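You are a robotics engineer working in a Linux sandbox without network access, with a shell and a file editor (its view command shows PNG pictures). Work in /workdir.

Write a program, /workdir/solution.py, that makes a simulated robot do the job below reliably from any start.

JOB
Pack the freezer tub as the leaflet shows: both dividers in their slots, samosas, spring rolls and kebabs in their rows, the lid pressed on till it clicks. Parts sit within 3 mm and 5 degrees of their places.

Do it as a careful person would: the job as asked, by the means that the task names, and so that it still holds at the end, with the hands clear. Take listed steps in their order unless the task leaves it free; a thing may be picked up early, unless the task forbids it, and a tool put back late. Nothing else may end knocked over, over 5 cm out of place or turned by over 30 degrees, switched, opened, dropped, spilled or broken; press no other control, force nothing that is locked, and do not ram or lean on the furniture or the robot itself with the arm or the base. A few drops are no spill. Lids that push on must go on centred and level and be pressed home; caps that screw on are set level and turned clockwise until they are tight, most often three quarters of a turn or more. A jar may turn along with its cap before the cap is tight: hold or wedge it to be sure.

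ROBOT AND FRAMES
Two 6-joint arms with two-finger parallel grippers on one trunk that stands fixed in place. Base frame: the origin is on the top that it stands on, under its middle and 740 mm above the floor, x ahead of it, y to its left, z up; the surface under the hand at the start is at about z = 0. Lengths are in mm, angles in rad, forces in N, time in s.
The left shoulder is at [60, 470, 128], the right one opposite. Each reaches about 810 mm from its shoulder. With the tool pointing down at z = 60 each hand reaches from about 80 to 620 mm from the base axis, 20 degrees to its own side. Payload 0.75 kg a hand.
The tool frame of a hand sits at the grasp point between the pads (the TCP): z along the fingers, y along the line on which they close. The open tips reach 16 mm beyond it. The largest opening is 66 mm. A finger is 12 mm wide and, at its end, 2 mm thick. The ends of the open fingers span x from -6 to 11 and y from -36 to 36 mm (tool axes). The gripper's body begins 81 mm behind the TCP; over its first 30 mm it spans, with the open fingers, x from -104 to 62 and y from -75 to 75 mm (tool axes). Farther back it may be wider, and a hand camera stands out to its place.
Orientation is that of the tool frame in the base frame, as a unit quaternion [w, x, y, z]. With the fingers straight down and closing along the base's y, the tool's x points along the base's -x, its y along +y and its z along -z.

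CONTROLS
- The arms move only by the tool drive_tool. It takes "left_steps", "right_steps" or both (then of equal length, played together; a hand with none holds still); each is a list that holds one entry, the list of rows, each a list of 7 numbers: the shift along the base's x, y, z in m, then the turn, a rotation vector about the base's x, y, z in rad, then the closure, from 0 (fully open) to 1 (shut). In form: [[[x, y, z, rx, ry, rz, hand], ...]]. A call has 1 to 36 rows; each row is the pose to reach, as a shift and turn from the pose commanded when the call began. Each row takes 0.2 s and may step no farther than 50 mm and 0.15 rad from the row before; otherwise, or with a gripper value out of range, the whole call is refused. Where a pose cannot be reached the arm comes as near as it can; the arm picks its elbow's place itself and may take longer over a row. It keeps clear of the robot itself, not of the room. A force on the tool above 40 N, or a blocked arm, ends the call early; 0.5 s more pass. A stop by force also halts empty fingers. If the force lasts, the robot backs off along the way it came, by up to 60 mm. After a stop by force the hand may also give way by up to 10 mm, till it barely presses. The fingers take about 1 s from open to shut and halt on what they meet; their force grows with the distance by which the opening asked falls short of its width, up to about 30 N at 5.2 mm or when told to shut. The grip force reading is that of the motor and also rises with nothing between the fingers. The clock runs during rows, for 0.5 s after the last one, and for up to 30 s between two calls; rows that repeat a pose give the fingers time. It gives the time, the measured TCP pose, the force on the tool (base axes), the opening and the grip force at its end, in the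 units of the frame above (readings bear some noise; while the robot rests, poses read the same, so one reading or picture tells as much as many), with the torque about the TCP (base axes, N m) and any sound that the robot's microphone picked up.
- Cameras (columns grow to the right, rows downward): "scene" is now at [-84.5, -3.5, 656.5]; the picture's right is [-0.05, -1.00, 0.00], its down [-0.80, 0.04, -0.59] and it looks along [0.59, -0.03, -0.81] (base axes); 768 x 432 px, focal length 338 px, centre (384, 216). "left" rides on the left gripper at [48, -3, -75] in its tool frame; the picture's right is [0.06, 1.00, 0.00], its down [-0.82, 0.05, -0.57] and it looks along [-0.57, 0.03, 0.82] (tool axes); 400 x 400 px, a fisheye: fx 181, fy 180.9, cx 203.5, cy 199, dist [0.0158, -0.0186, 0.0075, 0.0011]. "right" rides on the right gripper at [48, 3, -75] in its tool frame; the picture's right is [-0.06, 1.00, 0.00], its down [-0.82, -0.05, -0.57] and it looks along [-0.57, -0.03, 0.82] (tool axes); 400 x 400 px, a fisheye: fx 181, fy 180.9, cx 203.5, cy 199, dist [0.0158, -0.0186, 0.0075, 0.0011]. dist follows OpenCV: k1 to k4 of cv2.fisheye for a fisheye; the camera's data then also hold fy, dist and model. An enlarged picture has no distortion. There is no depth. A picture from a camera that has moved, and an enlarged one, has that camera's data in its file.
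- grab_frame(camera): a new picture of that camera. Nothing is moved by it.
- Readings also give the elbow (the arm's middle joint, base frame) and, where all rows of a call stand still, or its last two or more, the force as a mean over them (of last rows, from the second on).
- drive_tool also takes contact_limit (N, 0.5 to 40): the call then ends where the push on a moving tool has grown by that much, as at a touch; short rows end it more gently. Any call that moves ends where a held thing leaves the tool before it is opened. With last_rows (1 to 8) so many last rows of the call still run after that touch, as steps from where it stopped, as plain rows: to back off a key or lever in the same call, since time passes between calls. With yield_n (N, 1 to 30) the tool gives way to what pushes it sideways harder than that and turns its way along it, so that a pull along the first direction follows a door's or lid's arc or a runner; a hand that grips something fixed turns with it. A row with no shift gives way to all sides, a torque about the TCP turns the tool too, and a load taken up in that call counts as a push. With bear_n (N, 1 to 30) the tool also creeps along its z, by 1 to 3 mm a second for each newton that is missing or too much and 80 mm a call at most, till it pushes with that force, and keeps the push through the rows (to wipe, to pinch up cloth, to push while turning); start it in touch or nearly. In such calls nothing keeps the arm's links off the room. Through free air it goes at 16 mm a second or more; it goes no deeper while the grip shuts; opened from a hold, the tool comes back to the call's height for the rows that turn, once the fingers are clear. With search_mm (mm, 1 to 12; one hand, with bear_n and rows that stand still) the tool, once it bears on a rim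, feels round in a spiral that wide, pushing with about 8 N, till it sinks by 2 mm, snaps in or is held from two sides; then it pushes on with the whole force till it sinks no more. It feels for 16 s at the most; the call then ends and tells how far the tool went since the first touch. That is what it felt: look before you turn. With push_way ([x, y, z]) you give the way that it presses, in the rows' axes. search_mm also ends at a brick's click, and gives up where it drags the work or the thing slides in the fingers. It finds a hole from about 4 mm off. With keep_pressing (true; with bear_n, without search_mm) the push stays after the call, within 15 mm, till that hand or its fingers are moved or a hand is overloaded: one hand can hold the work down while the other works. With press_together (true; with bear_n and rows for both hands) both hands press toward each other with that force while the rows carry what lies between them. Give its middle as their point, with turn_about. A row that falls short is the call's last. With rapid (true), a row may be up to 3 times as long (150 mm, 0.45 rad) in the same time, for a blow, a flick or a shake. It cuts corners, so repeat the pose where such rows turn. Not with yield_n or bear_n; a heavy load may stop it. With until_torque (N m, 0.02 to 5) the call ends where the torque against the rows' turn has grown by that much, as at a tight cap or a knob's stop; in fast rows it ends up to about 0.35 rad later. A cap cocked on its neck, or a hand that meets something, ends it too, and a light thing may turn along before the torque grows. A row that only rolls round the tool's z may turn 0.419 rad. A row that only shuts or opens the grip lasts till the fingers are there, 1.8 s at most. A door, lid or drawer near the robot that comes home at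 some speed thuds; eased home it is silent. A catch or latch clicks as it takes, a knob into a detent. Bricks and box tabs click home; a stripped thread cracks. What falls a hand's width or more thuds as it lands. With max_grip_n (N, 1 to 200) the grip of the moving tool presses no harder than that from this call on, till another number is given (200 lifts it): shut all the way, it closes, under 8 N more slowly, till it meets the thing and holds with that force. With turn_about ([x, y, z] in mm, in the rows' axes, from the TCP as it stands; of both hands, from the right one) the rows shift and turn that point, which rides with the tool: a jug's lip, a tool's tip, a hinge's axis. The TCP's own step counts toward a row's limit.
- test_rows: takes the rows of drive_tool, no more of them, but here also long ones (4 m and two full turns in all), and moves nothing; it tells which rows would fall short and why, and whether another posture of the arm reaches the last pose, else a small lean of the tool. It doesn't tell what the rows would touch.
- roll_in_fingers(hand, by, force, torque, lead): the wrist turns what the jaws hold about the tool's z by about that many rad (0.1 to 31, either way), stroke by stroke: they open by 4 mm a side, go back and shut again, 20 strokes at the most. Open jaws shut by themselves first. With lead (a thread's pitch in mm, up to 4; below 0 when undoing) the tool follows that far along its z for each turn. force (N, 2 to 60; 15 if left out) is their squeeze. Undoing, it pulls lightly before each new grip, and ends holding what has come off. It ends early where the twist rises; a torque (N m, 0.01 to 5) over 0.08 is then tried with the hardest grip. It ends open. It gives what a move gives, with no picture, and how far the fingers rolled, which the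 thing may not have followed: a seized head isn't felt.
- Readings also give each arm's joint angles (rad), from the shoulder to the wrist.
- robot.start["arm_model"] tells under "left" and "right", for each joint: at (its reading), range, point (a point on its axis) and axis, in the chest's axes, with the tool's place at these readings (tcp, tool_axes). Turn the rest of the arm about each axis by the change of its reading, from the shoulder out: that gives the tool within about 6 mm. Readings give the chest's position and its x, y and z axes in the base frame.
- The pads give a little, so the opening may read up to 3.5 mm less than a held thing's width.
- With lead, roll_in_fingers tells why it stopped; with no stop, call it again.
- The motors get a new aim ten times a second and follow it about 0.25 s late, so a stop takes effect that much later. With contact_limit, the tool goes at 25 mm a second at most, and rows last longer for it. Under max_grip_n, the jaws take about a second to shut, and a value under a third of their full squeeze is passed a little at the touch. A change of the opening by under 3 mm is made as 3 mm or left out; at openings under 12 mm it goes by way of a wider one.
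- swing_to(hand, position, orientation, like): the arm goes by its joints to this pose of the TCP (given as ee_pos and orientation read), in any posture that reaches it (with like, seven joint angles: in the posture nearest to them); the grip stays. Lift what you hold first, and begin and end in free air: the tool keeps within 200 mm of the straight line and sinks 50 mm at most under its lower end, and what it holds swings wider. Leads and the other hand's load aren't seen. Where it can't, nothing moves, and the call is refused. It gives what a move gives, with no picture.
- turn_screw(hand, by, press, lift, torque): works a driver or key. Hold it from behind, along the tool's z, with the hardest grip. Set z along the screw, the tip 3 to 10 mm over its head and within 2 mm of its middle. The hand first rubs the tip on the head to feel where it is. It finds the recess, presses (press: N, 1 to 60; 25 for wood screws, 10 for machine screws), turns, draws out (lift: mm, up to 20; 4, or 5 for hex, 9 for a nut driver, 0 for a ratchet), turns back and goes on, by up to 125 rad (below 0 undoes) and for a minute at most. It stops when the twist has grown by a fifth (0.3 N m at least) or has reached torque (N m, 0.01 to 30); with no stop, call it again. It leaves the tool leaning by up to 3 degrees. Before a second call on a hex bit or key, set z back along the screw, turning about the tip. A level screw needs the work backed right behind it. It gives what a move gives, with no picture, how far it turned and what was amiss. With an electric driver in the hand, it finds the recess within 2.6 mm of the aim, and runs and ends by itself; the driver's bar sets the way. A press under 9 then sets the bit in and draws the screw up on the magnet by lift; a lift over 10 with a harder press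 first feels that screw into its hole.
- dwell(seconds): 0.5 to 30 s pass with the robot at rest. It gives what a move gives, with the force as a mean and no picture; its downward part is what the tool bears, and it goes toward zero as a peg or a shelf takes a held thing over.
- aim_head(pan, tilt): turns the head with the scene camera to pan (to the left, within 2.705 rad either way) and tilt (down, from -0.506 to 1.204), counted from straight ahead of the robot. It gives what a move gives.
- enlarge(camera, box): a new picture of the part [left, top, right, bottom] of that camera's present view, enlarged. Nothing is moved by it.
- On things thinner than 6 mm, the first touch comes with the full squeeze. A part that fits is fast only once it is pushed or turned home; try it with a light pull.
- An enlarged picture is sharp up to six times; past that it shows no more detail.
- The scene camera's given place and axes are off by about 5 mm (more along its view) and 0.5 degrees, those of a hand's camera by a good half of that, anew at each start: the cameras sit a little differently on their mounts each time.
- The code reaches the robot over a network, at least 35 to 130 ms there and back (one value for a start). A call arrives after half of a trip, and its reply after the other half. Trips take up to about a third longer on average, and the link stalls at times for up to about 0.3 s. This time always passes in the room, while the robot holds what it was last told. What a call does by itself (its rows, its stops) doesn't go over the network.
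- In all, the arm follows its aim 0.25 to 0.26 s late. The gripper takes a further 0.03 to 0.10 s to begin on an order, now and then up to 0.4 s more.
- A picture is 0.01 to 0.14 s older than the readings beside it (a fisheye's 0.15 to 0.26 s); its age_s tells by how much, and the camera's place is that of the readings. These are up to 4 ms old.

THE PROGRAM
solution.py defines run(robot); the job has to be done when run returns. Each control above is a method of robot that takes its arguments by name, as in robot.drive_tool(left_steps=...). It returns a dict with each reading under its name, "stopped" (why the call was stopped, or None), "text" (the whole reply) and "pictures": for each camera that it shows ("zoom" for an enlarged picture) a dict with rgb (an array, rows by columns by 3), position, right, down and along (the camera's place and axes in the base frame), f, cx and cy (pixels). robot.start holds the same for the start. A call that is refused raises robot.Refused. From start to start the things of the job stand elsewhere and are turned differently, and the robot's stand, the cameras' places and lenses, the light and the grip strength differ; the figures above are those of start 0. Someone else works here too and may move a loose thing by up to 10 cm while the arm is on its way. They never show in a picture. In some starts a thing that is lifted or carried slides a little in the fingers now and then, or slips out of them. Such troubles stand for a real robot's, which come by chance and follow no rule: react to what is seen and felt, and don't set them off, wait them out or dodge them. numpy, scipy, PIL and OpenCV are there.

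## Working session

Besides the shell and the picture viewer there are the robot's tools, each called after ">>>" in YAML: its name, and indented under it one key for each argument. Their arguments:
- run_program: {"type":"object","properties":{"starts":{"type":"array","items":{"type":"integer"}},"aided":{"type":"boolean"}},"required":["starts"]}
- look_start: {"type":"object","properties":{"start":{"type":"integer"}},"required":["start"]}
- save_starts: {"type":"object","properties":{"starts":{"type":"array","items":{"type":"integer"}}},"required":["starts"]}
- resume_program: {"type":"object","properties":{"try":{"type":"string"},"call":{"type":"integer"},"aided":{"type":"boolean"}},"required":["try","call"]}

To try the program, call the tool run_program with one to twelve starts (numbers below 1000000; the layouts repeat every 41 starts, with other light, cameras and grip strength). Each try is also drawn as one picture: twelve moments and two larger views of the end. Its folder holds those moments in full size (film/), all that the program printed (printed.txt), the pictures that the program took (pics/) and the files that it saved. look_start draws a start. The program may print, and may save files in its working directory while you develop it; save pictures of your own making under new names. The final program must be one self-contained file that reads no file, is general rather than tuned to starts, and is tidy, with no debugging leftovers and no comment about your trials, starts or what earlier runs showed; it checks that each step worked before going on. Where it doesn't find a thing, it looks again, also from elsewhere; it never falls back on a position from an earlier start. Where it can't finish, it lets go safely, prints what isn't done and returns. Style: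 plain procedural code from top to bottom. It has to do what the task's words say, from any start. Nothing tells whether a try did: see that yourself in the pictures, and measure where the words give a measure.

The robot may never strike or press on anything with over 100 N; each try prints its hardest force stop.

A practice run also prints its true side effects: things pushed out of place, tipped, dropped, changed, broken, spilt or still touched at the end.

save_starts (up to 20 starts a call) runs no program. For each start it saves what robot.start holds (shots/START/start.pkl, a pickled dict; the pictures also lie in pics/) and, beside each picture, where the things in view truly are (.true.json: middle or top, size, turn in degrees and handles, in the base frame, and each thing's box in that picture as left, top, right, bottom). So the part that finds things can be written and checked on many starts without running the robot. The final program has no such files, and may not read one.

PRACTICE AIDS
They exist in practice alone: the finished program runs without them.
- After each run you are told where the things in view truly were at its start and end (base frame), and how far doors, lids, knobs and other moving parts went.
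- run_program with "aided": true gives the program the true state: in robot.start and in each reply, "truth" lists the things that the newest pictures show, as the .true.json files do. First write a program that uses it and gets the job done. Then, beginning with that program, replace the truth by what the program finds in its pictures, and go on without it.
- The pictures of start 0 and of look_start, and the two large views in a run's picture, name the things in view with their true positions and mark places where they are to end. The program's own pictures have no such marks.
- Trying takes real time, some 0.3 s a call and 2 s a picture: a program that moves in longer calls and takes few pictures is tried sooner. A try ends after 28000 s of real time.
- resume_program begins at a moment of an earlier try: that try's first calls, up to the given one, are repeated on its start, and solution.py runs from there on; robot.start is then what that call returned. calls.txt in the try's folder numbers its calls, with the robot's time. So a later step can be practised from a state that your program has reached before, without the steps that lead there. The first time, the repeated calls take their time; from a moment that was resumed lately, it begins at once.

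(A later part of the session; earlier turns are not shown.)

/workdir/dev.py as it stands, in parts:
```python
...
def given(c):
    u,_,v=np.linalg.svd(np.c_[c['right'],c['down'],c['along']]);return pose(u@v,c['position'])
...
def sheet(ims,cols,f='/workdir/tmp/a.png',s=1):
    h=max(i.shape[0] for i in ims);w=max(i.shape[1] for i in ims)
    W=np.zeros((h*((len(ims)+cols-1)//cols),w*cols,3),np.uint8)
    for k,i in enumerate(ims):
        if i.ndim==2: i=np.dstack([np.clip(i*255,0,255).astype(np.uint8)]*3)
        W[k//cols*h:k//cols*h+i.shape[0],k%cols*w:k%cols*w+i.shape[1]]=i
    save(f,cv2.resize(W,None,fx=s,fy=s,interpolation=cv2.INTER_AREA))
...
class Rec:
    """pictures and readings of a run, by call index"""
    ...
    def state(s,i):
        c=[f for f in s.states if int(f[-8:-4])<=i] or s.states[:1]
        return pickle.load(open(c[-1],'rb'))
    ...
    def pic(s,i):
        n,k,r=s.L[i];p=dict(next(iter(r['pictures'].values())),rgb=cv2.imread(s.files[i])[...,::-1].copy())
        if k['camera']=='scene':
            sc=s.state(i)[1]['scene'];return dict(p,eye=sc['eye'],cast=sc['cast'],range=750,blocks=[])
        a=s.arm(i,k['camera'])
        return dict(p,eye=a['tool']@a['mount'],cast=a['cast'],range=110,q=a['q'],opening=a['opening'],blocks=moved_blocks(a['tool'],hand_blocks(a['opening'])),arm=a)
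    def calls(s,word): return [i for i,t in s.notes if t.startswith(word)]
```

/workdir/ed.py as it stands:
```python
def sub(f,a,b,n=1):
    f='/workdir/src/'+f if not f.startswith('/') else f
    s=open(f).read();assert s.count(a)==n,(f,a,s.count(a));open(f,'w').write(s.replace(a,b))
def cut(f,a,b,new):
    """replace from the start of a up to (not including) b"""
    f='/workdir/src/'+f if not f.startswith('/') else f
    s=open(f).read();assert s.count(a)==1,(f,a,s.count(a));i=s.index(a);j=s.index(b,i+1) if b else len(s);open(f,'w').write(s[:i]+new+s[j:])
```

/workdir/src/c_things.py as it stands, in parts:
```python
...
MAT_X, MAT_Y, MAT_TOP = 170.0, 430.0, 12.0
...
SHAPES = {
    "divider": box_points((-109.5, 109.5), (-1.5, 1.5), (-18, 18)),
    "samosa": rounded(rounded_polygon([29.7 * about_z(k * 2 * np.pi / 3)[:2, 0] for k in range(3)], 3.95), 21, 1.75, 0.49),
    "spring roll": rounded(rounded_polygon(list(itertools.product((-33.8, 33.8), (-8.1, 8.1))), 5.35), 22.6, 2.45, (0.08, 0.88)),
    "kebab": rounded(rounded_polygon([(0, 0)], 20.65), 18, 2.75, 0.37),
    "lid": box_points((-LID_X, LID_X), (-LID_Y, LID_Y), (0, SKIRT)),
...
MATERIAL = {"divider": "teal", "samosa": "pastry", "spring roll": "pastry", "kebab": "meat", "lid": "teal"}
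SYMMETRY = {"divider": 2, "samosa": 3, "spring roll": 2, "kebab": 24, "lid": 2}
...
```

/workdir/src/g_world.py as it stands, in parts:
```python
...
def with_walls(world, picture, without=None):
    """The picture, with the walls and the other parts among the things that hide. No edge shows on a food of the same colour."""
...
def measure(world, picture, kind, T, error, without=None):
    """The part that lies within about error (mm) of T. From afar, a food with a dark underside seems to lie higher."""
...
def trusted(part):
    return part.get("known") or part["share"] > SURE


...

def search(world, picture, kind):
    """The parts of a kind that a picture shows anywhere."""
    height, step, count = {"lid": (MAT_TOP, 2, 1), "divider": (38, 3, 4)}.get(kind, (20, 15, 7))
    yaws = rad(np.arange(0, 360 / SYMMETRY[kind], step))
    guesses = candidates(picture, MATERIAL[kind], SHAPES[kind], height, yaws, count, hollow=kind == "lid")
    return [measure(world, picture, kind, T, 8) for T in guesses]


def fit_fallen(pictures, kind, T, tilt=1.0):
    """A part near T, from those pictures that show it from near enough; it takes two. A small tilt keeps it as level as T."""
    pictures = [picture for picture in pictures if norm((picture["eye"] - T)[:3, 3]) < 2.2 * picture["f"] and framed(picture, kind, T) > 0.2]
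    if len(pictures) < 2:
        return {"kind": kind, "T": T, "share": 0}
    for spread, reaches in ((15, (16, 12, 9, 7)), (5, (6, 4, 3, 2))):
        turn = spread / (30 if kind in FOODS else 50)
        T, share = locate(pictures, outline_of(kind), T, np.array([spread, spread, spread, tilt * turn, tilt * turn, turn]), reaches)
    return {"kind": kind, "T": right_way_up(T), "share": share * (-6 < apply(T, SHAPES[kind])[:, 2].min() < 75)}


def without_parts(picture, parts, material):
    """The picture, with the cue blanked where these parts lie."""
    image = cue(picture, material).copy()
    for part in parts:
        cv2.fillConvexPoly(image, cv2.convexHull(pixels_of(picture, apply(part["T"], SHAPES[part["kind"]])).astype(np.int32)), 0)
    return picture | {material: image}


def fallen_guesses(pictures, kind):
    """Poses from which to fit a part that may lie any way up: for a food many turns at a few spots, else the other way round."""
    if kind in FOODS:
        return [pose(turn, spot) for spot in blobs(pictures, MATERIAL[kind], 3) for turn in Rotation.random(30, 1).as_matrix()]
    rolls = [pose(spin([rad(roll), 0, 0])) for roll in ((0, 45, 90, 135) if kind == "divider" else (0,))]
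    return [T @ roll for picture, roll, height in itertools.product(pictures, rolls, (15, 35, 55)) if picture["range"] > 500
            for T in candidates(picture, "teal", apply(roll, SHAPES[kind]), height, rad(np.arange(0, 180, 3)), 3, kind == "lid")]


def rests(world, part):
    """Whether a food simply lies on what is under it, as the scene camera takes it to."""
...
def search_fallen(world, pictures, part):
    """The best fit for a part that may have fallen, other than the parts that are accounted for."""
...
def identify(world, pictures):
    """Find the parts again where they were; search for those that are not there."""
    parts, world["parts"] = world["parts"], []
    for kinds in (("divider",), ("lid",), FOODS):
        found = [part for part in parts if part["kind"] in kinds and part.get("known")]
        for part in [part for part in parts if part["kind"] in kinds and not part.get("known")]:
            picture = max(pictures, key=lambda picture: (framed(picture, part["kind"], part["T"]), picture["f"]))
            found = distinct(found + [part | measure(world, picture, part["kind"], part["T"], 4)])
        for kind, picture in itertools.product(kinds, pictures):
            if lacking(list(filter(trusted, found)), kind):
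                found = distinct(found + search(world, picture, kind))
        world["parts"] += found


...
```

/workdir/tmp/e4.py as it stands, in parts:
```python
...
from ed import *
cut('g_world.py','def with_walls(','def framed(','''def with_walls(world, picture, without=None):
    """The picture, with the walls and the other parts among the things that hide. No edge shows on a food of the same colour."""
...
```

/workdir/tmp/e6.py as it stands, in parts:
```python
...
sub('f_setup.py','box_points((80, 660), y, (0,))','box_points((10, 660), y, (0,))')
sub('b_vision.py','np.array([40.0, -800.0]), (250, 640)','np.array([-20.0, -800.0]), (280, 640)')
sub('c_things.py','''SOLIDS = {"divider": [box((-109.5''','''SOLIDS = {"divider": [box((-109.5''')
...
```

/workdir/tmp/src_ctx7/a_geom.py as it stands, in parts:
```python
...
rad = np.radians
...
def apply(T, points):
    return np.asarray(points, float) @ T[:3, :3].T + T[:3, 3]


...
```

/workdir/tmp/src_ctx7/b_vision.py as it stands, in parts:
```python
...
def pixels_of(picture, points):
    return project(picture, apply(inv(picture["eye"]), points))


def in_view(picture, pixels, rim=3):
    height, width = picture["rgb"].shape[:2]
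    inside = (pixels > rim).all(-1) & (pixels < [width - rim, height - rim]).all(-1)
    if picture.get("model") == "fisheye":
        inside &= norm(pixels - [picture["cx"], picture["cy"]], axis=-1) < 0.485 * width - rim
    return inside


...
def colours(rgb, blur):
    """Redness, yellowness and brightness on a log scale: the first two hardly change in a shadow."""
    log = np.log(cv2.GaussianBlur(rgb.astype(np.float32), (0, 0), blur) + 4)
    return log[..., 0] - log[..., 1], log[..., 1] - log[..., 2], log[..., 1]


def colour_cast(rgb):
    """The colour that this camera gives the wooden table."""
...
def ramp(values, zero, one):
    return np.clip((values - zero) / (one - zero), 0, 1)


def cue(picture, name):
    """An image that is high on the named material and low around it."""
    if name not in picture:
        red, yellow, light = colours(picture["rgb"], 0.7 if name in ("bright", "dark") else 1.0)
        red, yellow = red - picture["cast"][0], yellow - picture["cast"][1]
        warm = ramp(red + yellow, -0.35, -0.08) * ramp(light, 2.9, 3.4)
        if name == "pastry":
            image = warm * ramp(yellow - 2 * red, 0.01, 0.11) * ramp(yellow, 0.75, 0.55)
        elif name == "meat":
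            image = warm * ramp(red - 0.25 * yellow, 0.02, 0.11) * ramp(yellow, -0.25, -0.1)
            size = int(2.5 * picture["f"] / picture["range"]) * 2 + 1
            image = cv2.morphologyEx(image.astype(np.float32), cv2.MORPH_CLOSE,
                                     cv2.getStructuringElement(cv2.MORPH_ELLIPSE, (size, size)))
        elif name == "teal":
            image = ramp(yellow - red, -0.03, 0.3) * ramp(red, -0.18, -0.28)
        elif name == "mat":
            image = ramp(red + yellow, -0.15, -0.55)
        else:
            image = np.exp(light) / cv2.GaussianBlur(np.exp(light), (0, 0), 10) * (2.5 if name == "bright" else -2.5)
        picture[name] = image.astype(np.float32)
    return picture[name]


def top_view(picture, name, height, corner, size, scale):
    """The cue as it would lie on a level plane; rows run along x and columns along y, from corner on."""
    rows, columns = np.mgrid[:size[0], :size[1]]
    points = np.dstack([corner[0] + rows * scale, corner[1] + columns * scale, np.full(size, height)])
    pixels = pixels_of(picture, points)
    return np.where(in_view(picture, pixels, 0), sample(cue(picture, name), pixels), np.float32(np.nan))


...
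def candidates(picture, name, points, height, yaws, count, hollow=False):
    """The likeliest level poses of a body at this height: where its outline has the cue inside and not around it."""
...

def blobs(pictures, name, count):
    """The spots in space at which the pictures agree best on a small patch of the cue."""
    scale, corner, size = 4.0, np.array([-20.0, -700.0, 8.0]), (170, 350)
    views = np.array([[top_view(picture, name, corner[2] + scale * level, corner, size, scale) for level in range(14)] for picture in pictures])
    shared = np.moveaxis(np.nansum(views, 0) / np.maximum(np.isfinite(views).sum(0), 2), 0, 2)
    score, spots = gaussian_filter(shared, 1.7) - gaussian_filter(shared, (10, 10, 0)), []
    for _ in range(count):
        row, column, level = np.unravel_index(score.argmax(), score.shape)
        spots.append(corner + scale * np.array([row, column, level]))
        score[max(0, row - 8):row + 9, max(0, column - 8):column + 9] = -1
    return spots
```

View /workdir/tmp/a.png

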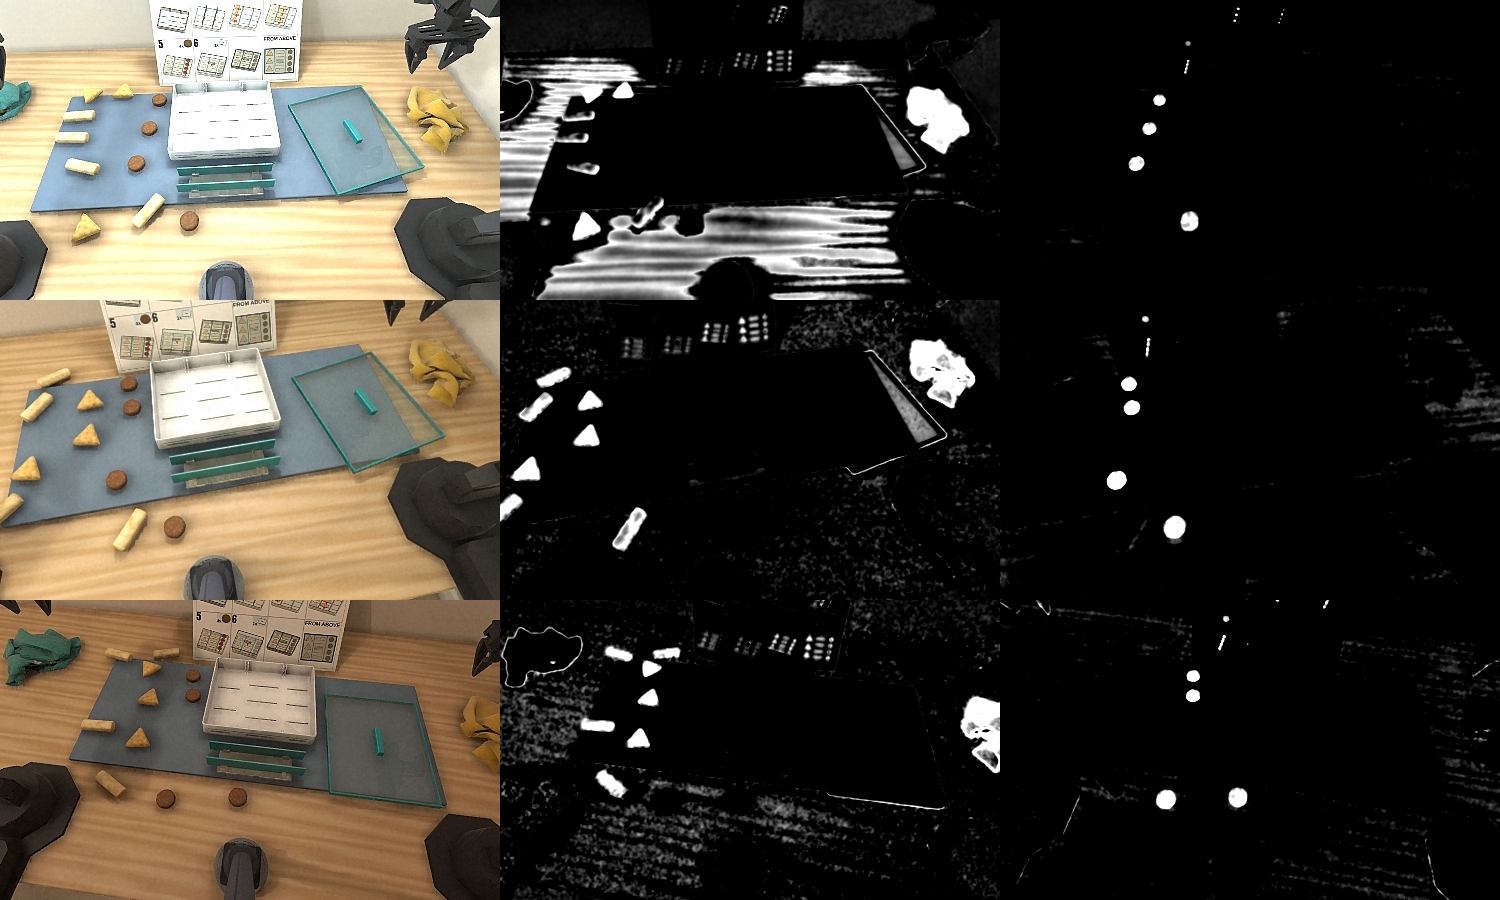

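```bash
cd /workdir && python - <<'EOF'
from dev import *
import json
im=cv2.imread('shots/370/pics/000_scene.png')[...,::-1].copy()
for name,(x,y) in dict(roll=(232,267),roll2=(222,237),roll3=(299,311),roll4=(228,216),wood=(420,330),wood1=(420,335),wood2=(420,340),wood3=(420,345),wood4=(170,260),wood5=(200,380),sam=(237,328),sam2=(274,192),tub=(370,225),mat=(250,290)).items(): print(name,im[y-1:y+2,x-1:x+2].mean((0,1)).round())
# does the exposure change with the view?
R=Rec('runs/035_start140')
for i in [k for k in sorted(R.files) if R.L[k][1]['camera']=='scene'][:12:2]+[461]:
    p=R.pic(i);q=pixels_of(p,np.array([[250.,150,12],[300,120,12],[230,-150,12]]));ok=in_view(p,q)
    print(i,R.L[i][0],[p['rgb'][int(b)-2:int(b)+3,int(a)-2:int(a)+3].mean((0,1)).round().tolist() for a,b in q[ok]])
s=cv2.imread('runs/035_start140/pics/000_scene.png')[...,::-1];p=dict(R.L[0][2]['pictures']['scene'],rgb=s);p['eye']=given(p)
q=pixels_of(p,np.array([[250.,150,12],[300,120,12],[230,-150,12]]));print('start',[s[int(b)-2:int(b)+3,int(a)-2:int(a)+3].mean((0,1)).round().tolist() for a,b in q])
print([ (i,round(float(R.pic(i)['rgb'].mean())),round(float((R.pic(i)['rgb'][...,0]>252).mean()),2)) for i in sorted(R.files) if R.L[i][1]['camera']=='left'][:30])
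sheet([cv2.resize(im[170:380,160:460],None,fx=3,fy=3,interpolation=cv2.INTER_CUBIC)],1)
EOF
cat src/h_plan.py
```

```text
roll [254. 254. 205.]
roll2 [254. 254. 204.]
roll3 [254. 254. 216.]
roll4 [255. 255. 210.]
wood [255. 254. 205.]
wood1 [253. 251. 194.]
wood2 [255. 255. 217.]
wood3 [255. 255. 205.]
wood4 [254. 251. 192.]
wood5 [255. 252. 202.]
sam [251. 223. 130.]
sam2 [255. 249. 151.]
tub [254. 255. 254.]
mat [143. 172. 194.]
8 grab_frame [[162.0, 179.0, 197.0], [171.0, 171.0, 170.0], [146.0, 164.0, 182.0]]
10 enlarge [[162.0, 178.0, 196.0], [168.0, 168.0, 166.0], [147.0, 164.0, 182.0]]
41 enlarge [[120.0, 121.0, 121.0]]
72 enlarge [[121.0, 122.0, 121.0]]
74 enlarge [[162.0, 179.0, 197.0], [158.0, 158.0, 156.0], [148.0, 164.0, 183.0]]
105 enlarge [[158.0, 174.0, 192.0], [161.0, 161.0, 161.0], [145.0, 162.0, 180.0]]
461 enlarge [[163.0, 179.0, 198.0], [173.0, 169.0, 166.0], [153.0, 171.0, 189.0]]
start [[160.0, 177.0, 195.0], [150.0, 150.0, 148.0], [146.0, 163.0, 181.0]]
[(2, 95, 0.0), (3, 105, 0.0), (15, 102, 0.0), (17, 118, 0.0), (18, 94, 0.0), (20, 100, 0.0), (22, 96, 0.0), (25, 90, 0.0), (27, 107, 0.0), (29, 102, 0.0), (32, 93, 0.0), (35, 84, 0.0), (38, 90, 0.0), (77, 79, 0.0), (81, 58, 0.0), (93, 104, 0.0), (95, 98, 0.0), (97, 100, 0.0), (99, 96, 0.0), (111, 96, 0.0), (115, 94, 0.0), (124, 79, 0.0), (134, 76, 0.0), (136, 72, 0.0), (139, 78, 0.0), (146, 76, 0.0), (148, 75, 0.0), (155, 102, 0.0), (157, 97, 0.0), (159, 91, 0.0)]


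# ---------------------------------------------------------------- choosing a grasp
# A grasp is a dict: the tool's pose in the part's frame, the width between the pads and a cost.
# A move is a dict: an arm, a part, a grasp, the part's pose at both ends and the height it is let go from.

def both_ways(*angles):
    return sorted({sign * angle for angle in angles for sign in (1, -1)})


def food_grasp(kind, yaw, sideways, forward, bite, cost, along=0):
    """The tips reach past the food's widest part by the bite. Where the hand would lean too far, the food is laid down tilted."""
    R = about_z(rad(yaw)) @ spin([rad(sideways), 0, 0]) @ pointing_down(0, (0, rad(forward)))
    points = (SURFACES[kind] - [along, 0, 0]) @ R
    points = points[np.abs(points[:, 0]) < 5]
    touches = np.array([points[side * points[:, 1] > (side * points[:, 1]).max() - 0.3].mean(0) for side in (1, -1)])
    tips = np.array([0, touches[:, 1].mean(), touches[:, 2].max() + bite])
    tilt = max(0, tilt_of(R) - rad(38))
    tilted = spin(unit(np.cross(UP, R[:, 2])) * (tilt + rad(10) * (tilt > 0)))
    return {"tool": pose(R, R @ (tips - [TIP_MIDDLE, 0, TIP]) + [along, 0, 0]), "width": np.ptp(points[:, 1]), "cost": cost + 3 * tilt,
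            "laid": pose(tilted, UP * (SHAPES[kind][:, 2].min() - (SHAPES[kind] @ tilted[2]).min()))}


def grasps_of(kind):
    if kind == "divider":
        return [{"tool": pose(R, np.array([0, 0, 4]) - R @ [TIP_MIDDLE, 0, TIP]), "width": 3.0, "cost": 0.3 * abs(lean)}
                for lean in both_ways(0, 8) for R in [pointing_down(0, (0, rad(lean)))]]
    if kind == "lid":
        return [{"tool": pose(R, np.array([0, 0, 16]) - R @ [TIP_MIDDLE, 0, TIP]), "width": 16.0, "cost": 0.06 * abs(lean)}
                for lean in both_ways(0, 8, 16, 24) for R in [about_z(np.pi / 2) @ pointing_down(0, (0, rad(lean)))]]
    return [food_grasp(kind, yaw, sideways, forward, bite, risk + 0.2 * abs(sideways) + 0.06 * abs(forward))
            for yaw, sideways, forward, (bite, risk) in itertools.product(CLOSING[kind], both_ways(0, 4, 8, 14, 20), both_ways(0, 8, 16, 24, 32), BITES)]


def odd_grasps_of(kind):
    """Grasps for a food that lies any way up: by its edges or by its faces; a roll can be held all round."""
    leans, weight, shifts = (range(-75, 91, 15), 0.05, (0, -16, 16)) if kind == "spring roll" else (both_ways(0, 14, 76, 90), 0.2, (0,))
    return [food_grasp(kind, yaw, sideways, forward, bite, risk + weight * abs(wrap(sideways, 90)) + 0.2 * abs(along), along)
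            for yaw, sideways, forward, (bite, risk), along in itertools.product(CLOSING[kind], leans, range(-90, 91, 15), BITES[::2], shifts)]


CLOSING = {"samosa": (90, -90), "spring roll": (0,), "kebab": (0,)}
BITES = ((4, 0), (2.5, 1), (1, 3), (-1, 8))
GRASPS = {kind: sorted(grasps_of(kind), key=lambda grasp: grasp["cost"]) for kind in SHAPES}
ODD_GRASPS = {kind: sorted(odd_grasps_of(kind), key=lambda grasp: grasp["cost"]) for kind in FOODS}
END_GRASP = pose(np.array([[0, 0, -1], [0, 1, 0], [1, 0, 0]]), (90 + TIP, 0, -TIP_MIDDLE))
EDGE_GRASPS = [{"tool": pose(R, np.array([along, 0.5, 0]) - R @ [TIP_MIDDLE, 0, TIP]), "width": 36.0, "edges": True,
                "cost": 0.05 * abs(along) + 0.1 * abs(forward) + 0.2 * abs(sideways)}
               for along, yaw, sideways, forward in itertools.product((0, -25, 25, -50, 50), (0, 180), (0, -15, 15), (0, -12, 12, -24, 24))
               for R in [spin([-np.pi / 2, 0, 0]) @ about_z(rad(yaw)) @ pointing_down(0, rad([sideways, forward]))]]
PICK_PLAY, TIGHT_PLAY, RELEASE_PLAY = 9.0, 6.0, 3.5
MEETING_POINT = (300, 0, 170)


def surroundings(world, T, without):
    """The boxes and points that a hand at T has to clear. Thin walls count as thick on their far side."""
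    boxes = near(solids(world, without), T[:3, 3], 170)
    boxes[..., 3] -= 25 * (np.roll(boxes @ T[:, 3], 3, axis=1) > 0)
    cloud = np.vstack([[0, 0, -1000]] + [apply(part["T"], SURFACES[part["kind"]]) for part in world["parts"] if part is not without])
    return boxes, cloud[(norm(cloud - T[:3, 3], axis=1) < 85) | (cloud[:, 2] < -500)]


def clearance(around, tool, opening):
    boxes, cloud = around
    finger = FINGER_EDGES + [0, opening / 2, 0]
    hand = apply(tool, np.vstack([finger, finger * [1, -1, 1], BODY]))
    cloud = apply(inv(tool), cloud)
    cloud[:, 1] = np.abs(cloud[:, 1]) - opening / 2
    return min((boxes[..., :3] @ hand.T + boxes[..., 3:]).max(1).min(), (FINGER[:, :3] @ cloud.T + FINGER[:, 3:]).max(0).min())


def strain(arm, tool):
    """What it costs an arm to work at this pose and to rise from it; infinite where it cannot."""
    if tool[2, 2] > -0.45:
        return np.inf
    q = joints_for(arm, raised(tool, 45))
    if not ((q > JOINT_LOW + 0.15).all() and (q < JOINT_HIGH - 0.15).all() and q[2] > 0.53 and q[4] > 0.4):
        return np.inf
    rail = apply(raised(forward(arm["name"], q), -45), RAIL)
    to_shoulder = norm((rail - SHOULDER[arm["name"]])[:, :2], axis=1).min()
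    return 3 * max(0, 0.85 - q[2]) + 0.5 * max(0, abs(q[5]) - 1.7) + 0.6 * tilt_of(tool) + 0.6 * max(0, 114 - to_shoulder)


def equivalents(kind, T):
    """The poses in which a part looks the same as at T."""
    flips = [np.eye(4)] + [np.diag([1, -1, -1, 1])] * int(kind in FOODS and tilt_of(T) > rad(50))
    return [T @ flip @ flat_pose(0, 0, 0, turn * 2 * np.pi / SYMMETRY[kind]) for flip in flips for turn in range(SYMMETRY[kind])]


def best_stance(arm, around, poses, grasp, play, drops, limit):
    """Of a part's poses and the heights above them, the cheapest for this grasp."""
    best = (limit, None, None)
    for turned in poses:
        effort = strain(arm, turned @ grasp["tool"])
        for drop in drops:
            cost = effort + 0.6 * (drop - drops[0])
            if cost >= best[0]:
                break
            gap = clearance(around, raised(turned @ grasp["tool"], drop), min(FULL_OPENING, grasp["width"] + play))
            cost += 2.5 * max(0, 2 - gap) + 10 * max(0, -1 - gap)
            if cost < best[0]:
                best = (cost, turned, drop)
    return best


def setbacks(world, arm, part, grasp):
    """What it costs to try again at a spot where a move has failed: the more, the more alike the moves are."""
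    return sum(0.5 + (failed["arm"] is arm) * (0.5 + 2 * np.array_equal(failed["grasp"]["tool"], grasp["tool"]))
               for failed in world["failures"] if norm((failed["start"] - part["T"])[:3, 3]) < 12)


def plan_move(world, arms, part, goal, grasps=GRASPS, limit=25):
    """The cheapest way for one of the arms to take a part to the goal, or None."""
    kind, best = part["kind"], None
    play = TIGHT_PLAY if in_tub(world, part) else PICK_PLAY
    at_start, at_goal = surroundings(world, part["T"], part), surroundings(world, goal, part)
    drops = (1, 2.5, 4, 6, 8) if kind in FOODS else (0,)
    arms = [arm for arm in arms if all(norm(T[:2, 3] - SHOULDER[arm["name"]][:2]) < 700 for T in (part["T"], goal))]
    starts, goals = equivalents(kind, part["T"]), np.array(equivalents(kind, goal))
    for grasp, arm in itertools.product(grasps[kind], arms):
        cost = grasp["cost"] + setbacks(world, arm, part, grasp)
        taking, start, _ = best_stance(arm, at_start, starts, grasp, play, (0,), limit - cost)
        if start is not None:
            leaving, end, drop = best_stance(arm, at_goal, goals @ grasp.get("laid", np.eye(4)), grasp, RELEASE_PLAY, drops, limit - cost - taking)
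            if end is not None:
                limit = cost + taking + leaving
                best = {"arm": arm, "part": part, "grasp": grasp, "start": start, "goal": end, "drop": drop,
                        "opening": min(FULL_OPENING, max(14, grasp["width"] + play)), "cost": limit}
    return best


def meeting(arm, held):
    """How an arm holds out a divider that it has by the edges, one end raised toward the other arm: both poses."""
    along, normal = np.sqrt(0.5) * np.array([[0, -SIDE[arm["name"]], 1], [0, -SIDE[arm["name"]], -1]])
    T = pose(np.c_[along, normal, np.cross(along, normal)], MEETING_POINT)
    tools = [T @ np.diag([x, y, x * y, 1]) @ inv(held) for x in (1, -1) for y in (1, -1)]
    return T, min(tools, key=lambda tool: strain(arm, tool) - 5 * tool[:3, 2] @ along)


def plan_pickup(world, arms, part, goal):
    """The cheapest way to take up a fallen divider by its edges, with an arm that can then bring it to the goal; or None."""
    around, best, limit = surroundings(world, part["T"], part), None, 40
    for arm, helper in (arms, arms[::-1]):
        onward = plan_move(world, [arm], dict(part, T=raised(goal, 50)), goal)
        for grasp in EDGE_GRASPS if onward else []:
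            cost = onward["cost"] + grasp["cost"] + setbacks(world, arm, part, grasp) + strain(arm, meeting(arm, inv(grasp["tool"]))[1])
            taking, start, _ = best_stance(arm, around, equivalents("divider", part["T"]), grasp, PICK_PLAY, (0,), limit - cost)
            if start is not None:
                limit = cost + taking
                best = {"arm": arm, "helper": helper, "part": part, "grasp": grasp, "start": start, "goal": goal,
                        "opening": grasp["width"] + PICK_PLAY, "cost": limit}
    return best


def plan_slide(world, arms, part, goal, way):
    """How to slide a samosa to the goal with both fingertips, or None: ahead (way 1) by its base, or back (-1) by its sides."""
    turn = yaw_of(goal) - yaw_of(part["T"])
    start, opening = part["T"] @ flat_pose(0, 0, 0, turn - wrap(turn, 2 * np.pi / 3)), 20.0 if way > 0 else 36.0
    around, moves, base = surroundings(world, start, part), [], SHAPES["samosa"][:, 0].min()
    for arm, sideways, forward in itertools.product(arms, (-8, -4, 0, 4, 8), (0, 8, 16, 24, 30)):
        R = pointing_down(0, rad([sideways, -forward]))
        fingers = np.vstack([(FINGER_EDGES + [0, opening / 2, -TIP]) * [1, side, 1] for side in (1, -1)]) @ R.T
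        height = -3 - fingers[:, 2].min()
        tips = fingers[fingers[:, 2] + height < 3]
        edge = base if way > 0 else -2 * base - np.sqrt(3) * np.abs(tips[:, 1])
        tool = backed(pose(R, (way * np.min(way * (edge - tips[:, 0])), 0, height)), TIP)
        ahead, aside = apply(inv(goal), start[:3, 3])[:2]
        gap = min(clearance(around, T @ tool, opening) for T in (goal @ flat_pose(ahead - 5 * way, aside, 0), goal))
        cost = strain(arm, goal @ tool) + 0.5 * abs(sideways) + 0.05 * forward + 2.5 * max(0, 2 - gap) + 2 * setbacks(world, arm, part, {"tool": tool})
        moves.append({"arm": arm, "part": part, "grasp": {"tool": tool}, "start": start, "goal": goal, "opening": opening, "way": way, "cost": cost})
    return cheapest(move for move in moves if move["cost"] < 18)


def free_spots(world, part, yaw):
    """Level places for a food near the robot, where both arms reach; the handiest first."""
    others = cKDTree(np.vstack([[0, 1000]] + [footprint(other) for other in world["parts"] if other is not part]))
    boxes = solids(world)
    for x, y in sorted(itertools.product(range(105, 270, 15), range(-140, 141, 20)), key=lambda spot: 0.4 * abs(spot[0] - 130) + abs(spot[1])):
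        under = apply(flat_pose(x, y, 0, yaw), 1.2 * SURFACES[part["kind"]][::4])[:, :2]
        heights = ground(boxes, under)
        if np.ptp(heights) < 0.5 and heights.max() < 21 and others.query(under)[0].min() > 12:
            yield flat_pose(x, y, heights.max() - SHAPES[part["kind"]][:, 2].min(), yaw)


def plan_relay(world, arms, part, goal):
    """A move to a free spot from which the food is easy to take to the goal; its cost counts both moves."""
    best = None
    for spot in itertools.islice(free_spots(world, part, yaw_of(goal)), 0, 30, 3):
        resting = dict(part, T=spot)
        second = plan_move(dict(world, parts=[resting if other is part else other for other in world["parts"]]), arms, resting, goal)
        first = second and plan_move(world, arms, part, spot)
        if first and (not best or first["cost"] + second["cost"] < best["cost"]):
            best = dict(first, cost=first["cost"] + second["cost"], onward=second["cost"], drop=first["drop"] + 1, aside=True)
            if best["cost"] < 12:
                break
    return best


def cheapest(moves):
    return min(filter(None, moves), key=lambda move: move["cost"], default=None)


def plan_rescue(world, arms, part, goal):
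    """A move that takes a food, however it lies, to a free spot, where it falls flat."""
    move = cheapest(plan_move(world, arms, part, spot, ODD_GRASPS) for spot in itertools.islice(free_spots(world, part, yaw_of(goal)), 0, 9, 4))
    return move and dict(move, cost=move["cost"] + 6, drop=move["drop"] + 1, aside=True)


def room(around, points):
    """How freely a thing lies: the sum of its distances from what is near."""
    boxes, cloud = around
    to_boxes = (boxes[..., :3] @ points.T + boxes[..., 3:]).max(1).min(1)
    return (to_boxes.clip(None, 10) + 2 * to_boxes.clip(None, 0)).sum() + 0.5 * min(10, cKDTree(cloud).query(points)[0].min())


def plan_rake(world, arms, part):
    """How to sweep a food out of a tight spot with the shut fingertips, or None. They lean, to get down beside a wall."""
    middle, points = part["T"][:3, 3], apply(part["T"], SURFACES[part["kind"]])
    around, moves = surroundings(world, part["T"], part), []
    tried = [failed["sweep"] for failed in world["failures"] if "sweep" in failed and norm(failed["start"][:3, 3] - middle) < 12]
    for yaw in yaw_of(world["tub"]) + np.arange(16) * np.pi / 8:
        side, way, _ = about_z(yaw).T
        worth = 10 * np.tanh((room(around, points + 12 * way) - room(around, points)) / 12) - sum(8 * max(0, sweep @ way) for sweep in tried)
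        strip = (points - middle)[np.abs((points - middle) @ side) < 7]
        for arm, flip, lean, depth in itertools.product(arms, (0, np.pi), rad([0, 12, 24]), (12, 8, 5, 3)):
            height = strip[:, 2].max() - depth
            above = strip[strip[:, 2] > height]
            tip = middle + UP * height + way * ((above @ way - (above[:, 2] - height) * np.tan(lean + FINGER_SLOPE)).min() - 2)
            R = spin(-lean * side) @ pointing_down(yaw + flip)
            tool = pose(R, tip - R @ [TIP_MIDDLE, 0, TIP])
            cost = 20 - 0.5 * worth - 0.25 * depth + strain(arm, tool)
            if cost < 30:
                gap = min(clearance(around, nudged(tool, np.r_[distance * way, 0, 0, 0]), 0) for distance in (0, 8, 16))
                moves.append({"arm": arm, "part": part, "grasp": {"tool": inv(part["T"]) @ tool}, "start": part["T"], "opening": 0,
                              "sweep": way, "cost": cost + 1.5 * max(0, 1 - gap) + 10 * max(0, -1 - gap)})
    return cheapest(move for move in moves if move["cost"] < 30)
```

View /workdir/tmp/a.png

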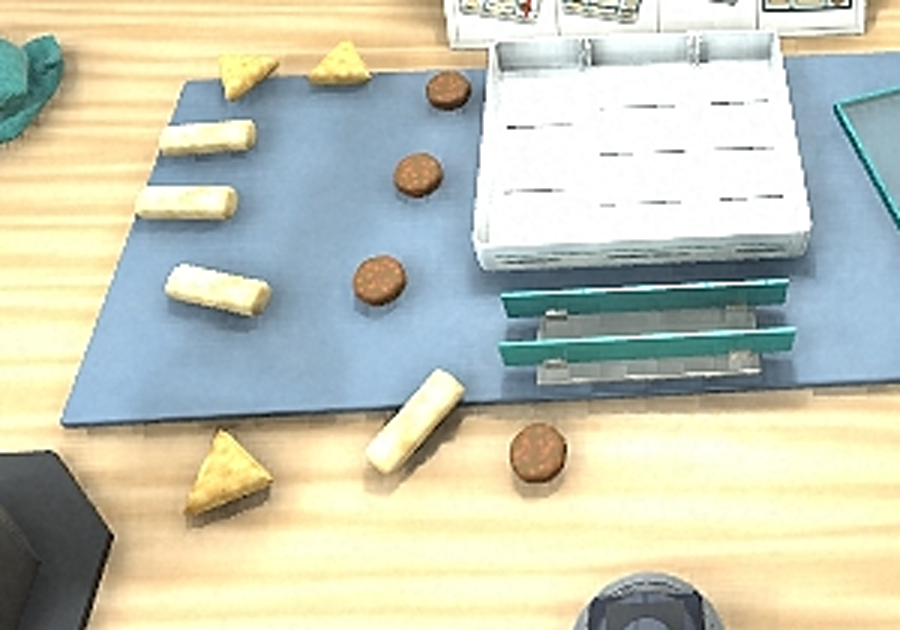

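```bash
cd /workdir && cp -r src tmp/src_ctx8 && sed -n 1,25p src/a_geom.py && python - <<'EOF'
from ed import *
sub('b_vision.py','''            image = warm * ramp(yellow - 2 * red, 0.01, 0.11) * ramp(yellow, 0.75, 0.55)
''','''            glare = ramp(cv2.GaussianBlur(picture["rgb"].astype(np.float32), (0, 0), 1.0), 240, 250)
            pale = sum(ramp(yellow - 2 * red * weight, 0.01, 0.11) for weight in (1, 1 - glare[..., 0])) / 2
            shining = glare[..., 1] * ramp(yellow + min(0.285, picture["cast"][1]), 0.05, 0.12)
            image = np.maximum(warm * pale * ramp(yellow, 0.75, 0.55), shining)
''')
sub('b_vision.py','''    """An image that is high on the named material and low around it."""''','''    """An image that is high on the named material and low around it. Overexposed, pastry loses its redness first and then its yellowness."""''')
EOF
python - <<'EOF'
from dev import *
ims=[]
im=cv2.imread('shots/370/pics/000_scene.png')[...,::-1].copy()
p=dict(rgb=im,cast=colour_cast(im[130:400,100:670].copy()),f=338,range=750);print(p['cast'])
ims+= [cv2.resize(x,None,fx=1.44,fy=1.44) for x in (im[100:400,150:680],cue(p,'pastry')[100:400,150:680])]
R=Rec('runs/035_start140')
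for i in (73,461):
    p=R.pic(i);ims+=[p['rgb'],cue(p,'pastry')]
sheet(ims,2)
EOF
```

```text
"""Pack the freezer tub: two dividers, three rows of food, then the lid.

Poses are 4 x 4 matrices in the base frame, in mm. The arms' readings are too coarse for the job, so
the cameras and the arms are first calibrated on the tub, and each part is then measured by fitting its
outline to the pictures: before the grasp, in the hand and at its place.
"""
import contextlib
import itertools

import cv2
import numpy as np
from scipy.ndimage import gaussian_filter
from scipy.optimize import least_squares
from scipy.spatial import ConvexHull, cKDTree
from scipy.spatial.transform import Rotation

inv = np.linalg.inv
norm = np.linalg.norm
rad = np.radians
UP = np.array([0.0, 0.0, 1.0])


# ---------------------------------------------------------------- poses

def pose(turn=np.eye(3), place=(0, 0, 0)):
[0.14 0.28]
```

View /workdir/tmp/a.png

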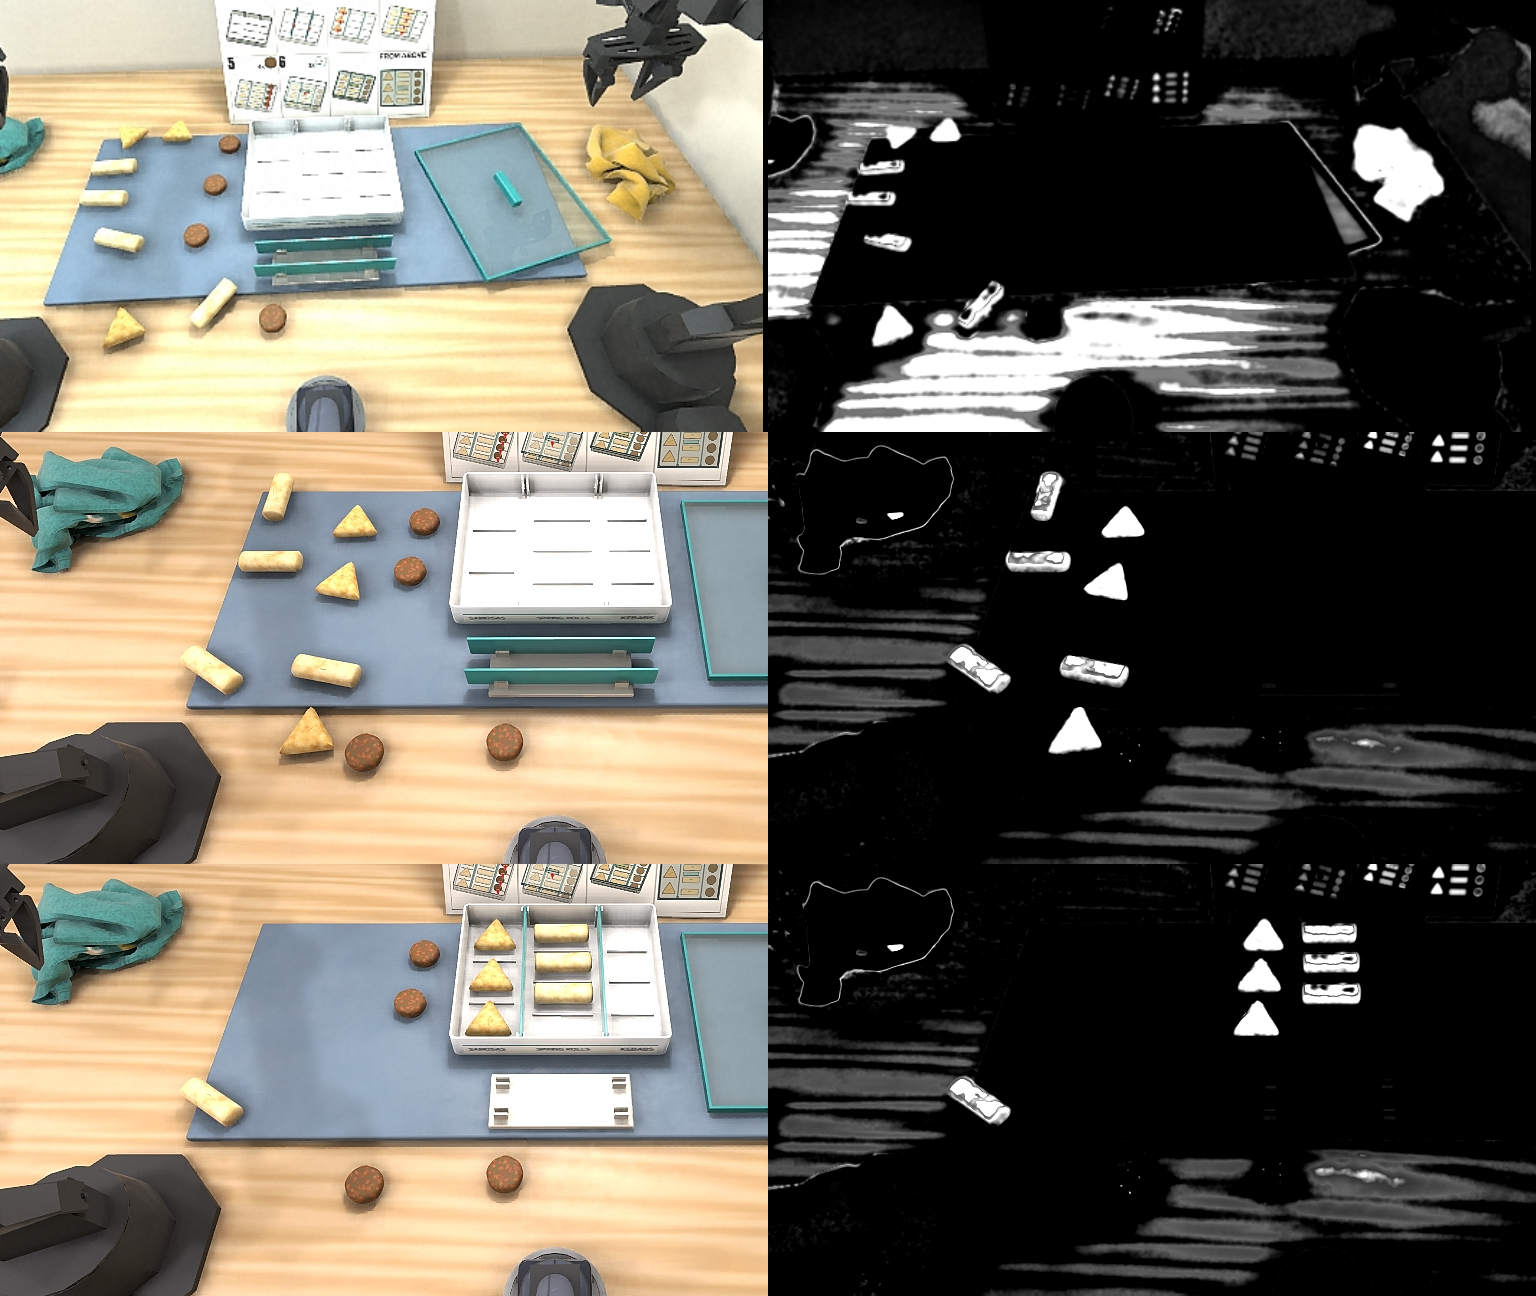

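```bash
cd /workdir && python - <<'EOF'
from ed import *
cut('b_vision.py','def cue(picture, name):','        elif name == "teal":','''def without_cracks(picture, image):
    size = int(2.5 * picture["f"] / picture["range"]) * 2 + 1
    return cv2.morphologyEx(image.astype(np.float32), cv2.MORPH_CLOSE, cv2.getStructuringElement(cv2.MORPH_ELLIPSE, (size, size)))


def cue(picture, name):
    """An image that is high on the named material and low around it. In glare, red and then green are cut off and tell less."""
    if name not in picture:
        red, yellow, light = colours(picture["rgb"], 0.7 if name in ("bright", "dark") else 1.0)
        red, yellow = red - picture["cast"][0], yellow - picture["cast"][1]
        warm = ramp(red + yellow, -0.35, -0.08) * ramp(light, 2.9, 3.4)
        if name == "pastry":
            glare = ramp(cv2.GaussianBlur(picture["rgb"].astype(np.float32), (0, 0), 1.0), 240, 250)
            pale = sum(ramp(yellow - 2 * red * weight, 0.01, 0.11) for weight in (1, 1 - glare[..., 0])) / 2
            shining = glare[..., 1] * ramp(yellow + min(0.285, picture["cast"][1]), 0.05, 0.12)
            image = np.maximum(warm * pale * ramp(yellow, 0.75, 0.55), shining)
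            image = np.maximum(image, glare[..., 0] * without_cracks(picture, image))
        elif name == "meat":
            image = without_cracks(picture, warm * ramp(red - 0.25 * yellow, 0.02, 0.11) * ramp(yellow, -0.25, -0.1))
''')
cut('b_vision.py','def blobs(pictures, name, count):',None,'''def blobs(pictures, name, count):
    """The spots in space at which the pictures agree best on a patch of the cue that is small enough for a food."""
    scale, corner, size = 4.0, np.array([-20.0, -700.0, 8.0]), (170, 350)
    views = np.array([[top_view(picture, name, corner[2] + scale * level, corner, size, scale) for level in range(14)] for picture in pictures])
    shared = np.moveaxis(np.nansum(views, 0) / np.maximum(np.isfinite(views).sum(0), 2), 0, 2)
    shared, spots = gaussian_filter(shared, 1.7), []
    score = shared - maximum_filter(minimum_filter(shared, (15, 15, 1)), (25, 25, 1))
    for _ in range(count):
        row, column, level = np.unravel_index(score.argmax(), score.shape)
        spots.append(corner + scale * np.array([row, column, level]))
        score[max(0, row - 8):row + 9, max(0, column - 8):column + 9] = -1
    return spots
''')
sub('a_geom.py','from scipy.ndimage import gaussian_filter','from scipy.ndimage import gaussian_filter, maximum_filter, minimum_filter')
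cut('g_world.py','def search(world, picture, kind):','def fit_fallen(','''def without_parts(picture, parts, material):
    """The picture, with the cue blanked where those of these parts lie that are made of the material and are not in doubt."""
    image = cue(picture, material).copy()
    for part in parts:
        if MATERIAL[part["kind"]] == material and trusted(part) and part["kind"] != "lid":
            cv2.fillConvexPoly(image, cv2.convexHull(pixels_of(picture, apply(part["T"], SHAPES[part["kind"]])).astype(np.int32)), 0)
    return picture | {material: image}


def search(world, picture, kind, found):
    """The parts of a kind that a picture shows anywhere, besides those that have been found."""
    height, step, count = {"lid": (MAT_TOP, 2, 1), "divider": (38, 3, 4)}.get(kind, (20, 15, 7))
    yaws = rad(np.arange(0, 360 / SYMMETRY[kind], step))
    guesses = candidates(without_parts(picture, found, MATERIAL[kind]), MATERIAL[kind], SHAPES[kind], height, yaws, count, kind == "lid")
    return [measure(world, picture, kind, T, 8) for T in guesses]


''')
s=open('src/g_world.py').read()
i=s.rindex('def without_parts(');j=s.index('def fallen_guesses(')
open('src/g_world.py','w').write(s[:i]+s[j:])
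sub('g_world.py','search(world, picture, kind))','search(world, picture, kind, found))')
EOF
grep -n "search(" src/*.py; cat > t64.py <<'EOF'
# blobs of the look-arounds in run 035/140
from dev import *
R=Rec('runs/035_start140')
for end in R.calls('around')[:4]:
    arms,w=R.state(end);idx=[k for k in sorted(R.files) if end-34<k<=end];ps=[R.pic(k) for k in idx]
    ps=[p if p['range']>500 else dict(p,range=300) for p in ps]
    w['parts']=[p for p in w['parts'] if trusted(p)]
    pp=[without_parts(with_walls(w,p),w['parts'],'pastry') for p in ps]
    print(end,len(ps),[b.tolist() for b in blobs(pp,'pastry',4)])
    t=time.time();f=search_fallen(w,ps,{'kind':'spring roll','T':np.eye(4)});print('   ',f['share'],f['T'][:3,3],time.time()-t)
EOF
python t64.py
```

```text
src/g_world.py:132:def search(world, picture, kind, found):
src/g_world.py:221:                found = distinct(found + search(world, picture, kind, found))
496 12 [[212.0, 392.0, 20.0], [292.0, -560.0, 8.0], [232.0, 428.0, 8.0], [328.0, -580.0, 60.0]]
    0.9626168224299065 [221.11 406.67  26.32] 5.7435462474823
548 12 [[212.0, 392.0, 20.0], [292.0, -560.0, 8.0], [232.0, 428.0, 8.0], [328.0, -580.0, 60.0]]
    0.9629629629629629 [221.54 407.41  25.51] 5.4529876708984375
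598 12 [[212.0, 392.0, 20.0], [292.0, -560.0, 8.0], [232.0, 428.0, 8.0], [328.0, -580.0, 60.0]]
    0.9339622641509434 [221.66 407.31  25.79] 5.273338317871094
648 12 [[212.0, 392.0, 20.0], [292.0, -560.0, 8.0], [232.0, 428.0, 8.0], [332.0, -584.0, 60.0]]
    0.9629629629629629 [221.49 407.32  25.97] 5.553333044052124
```

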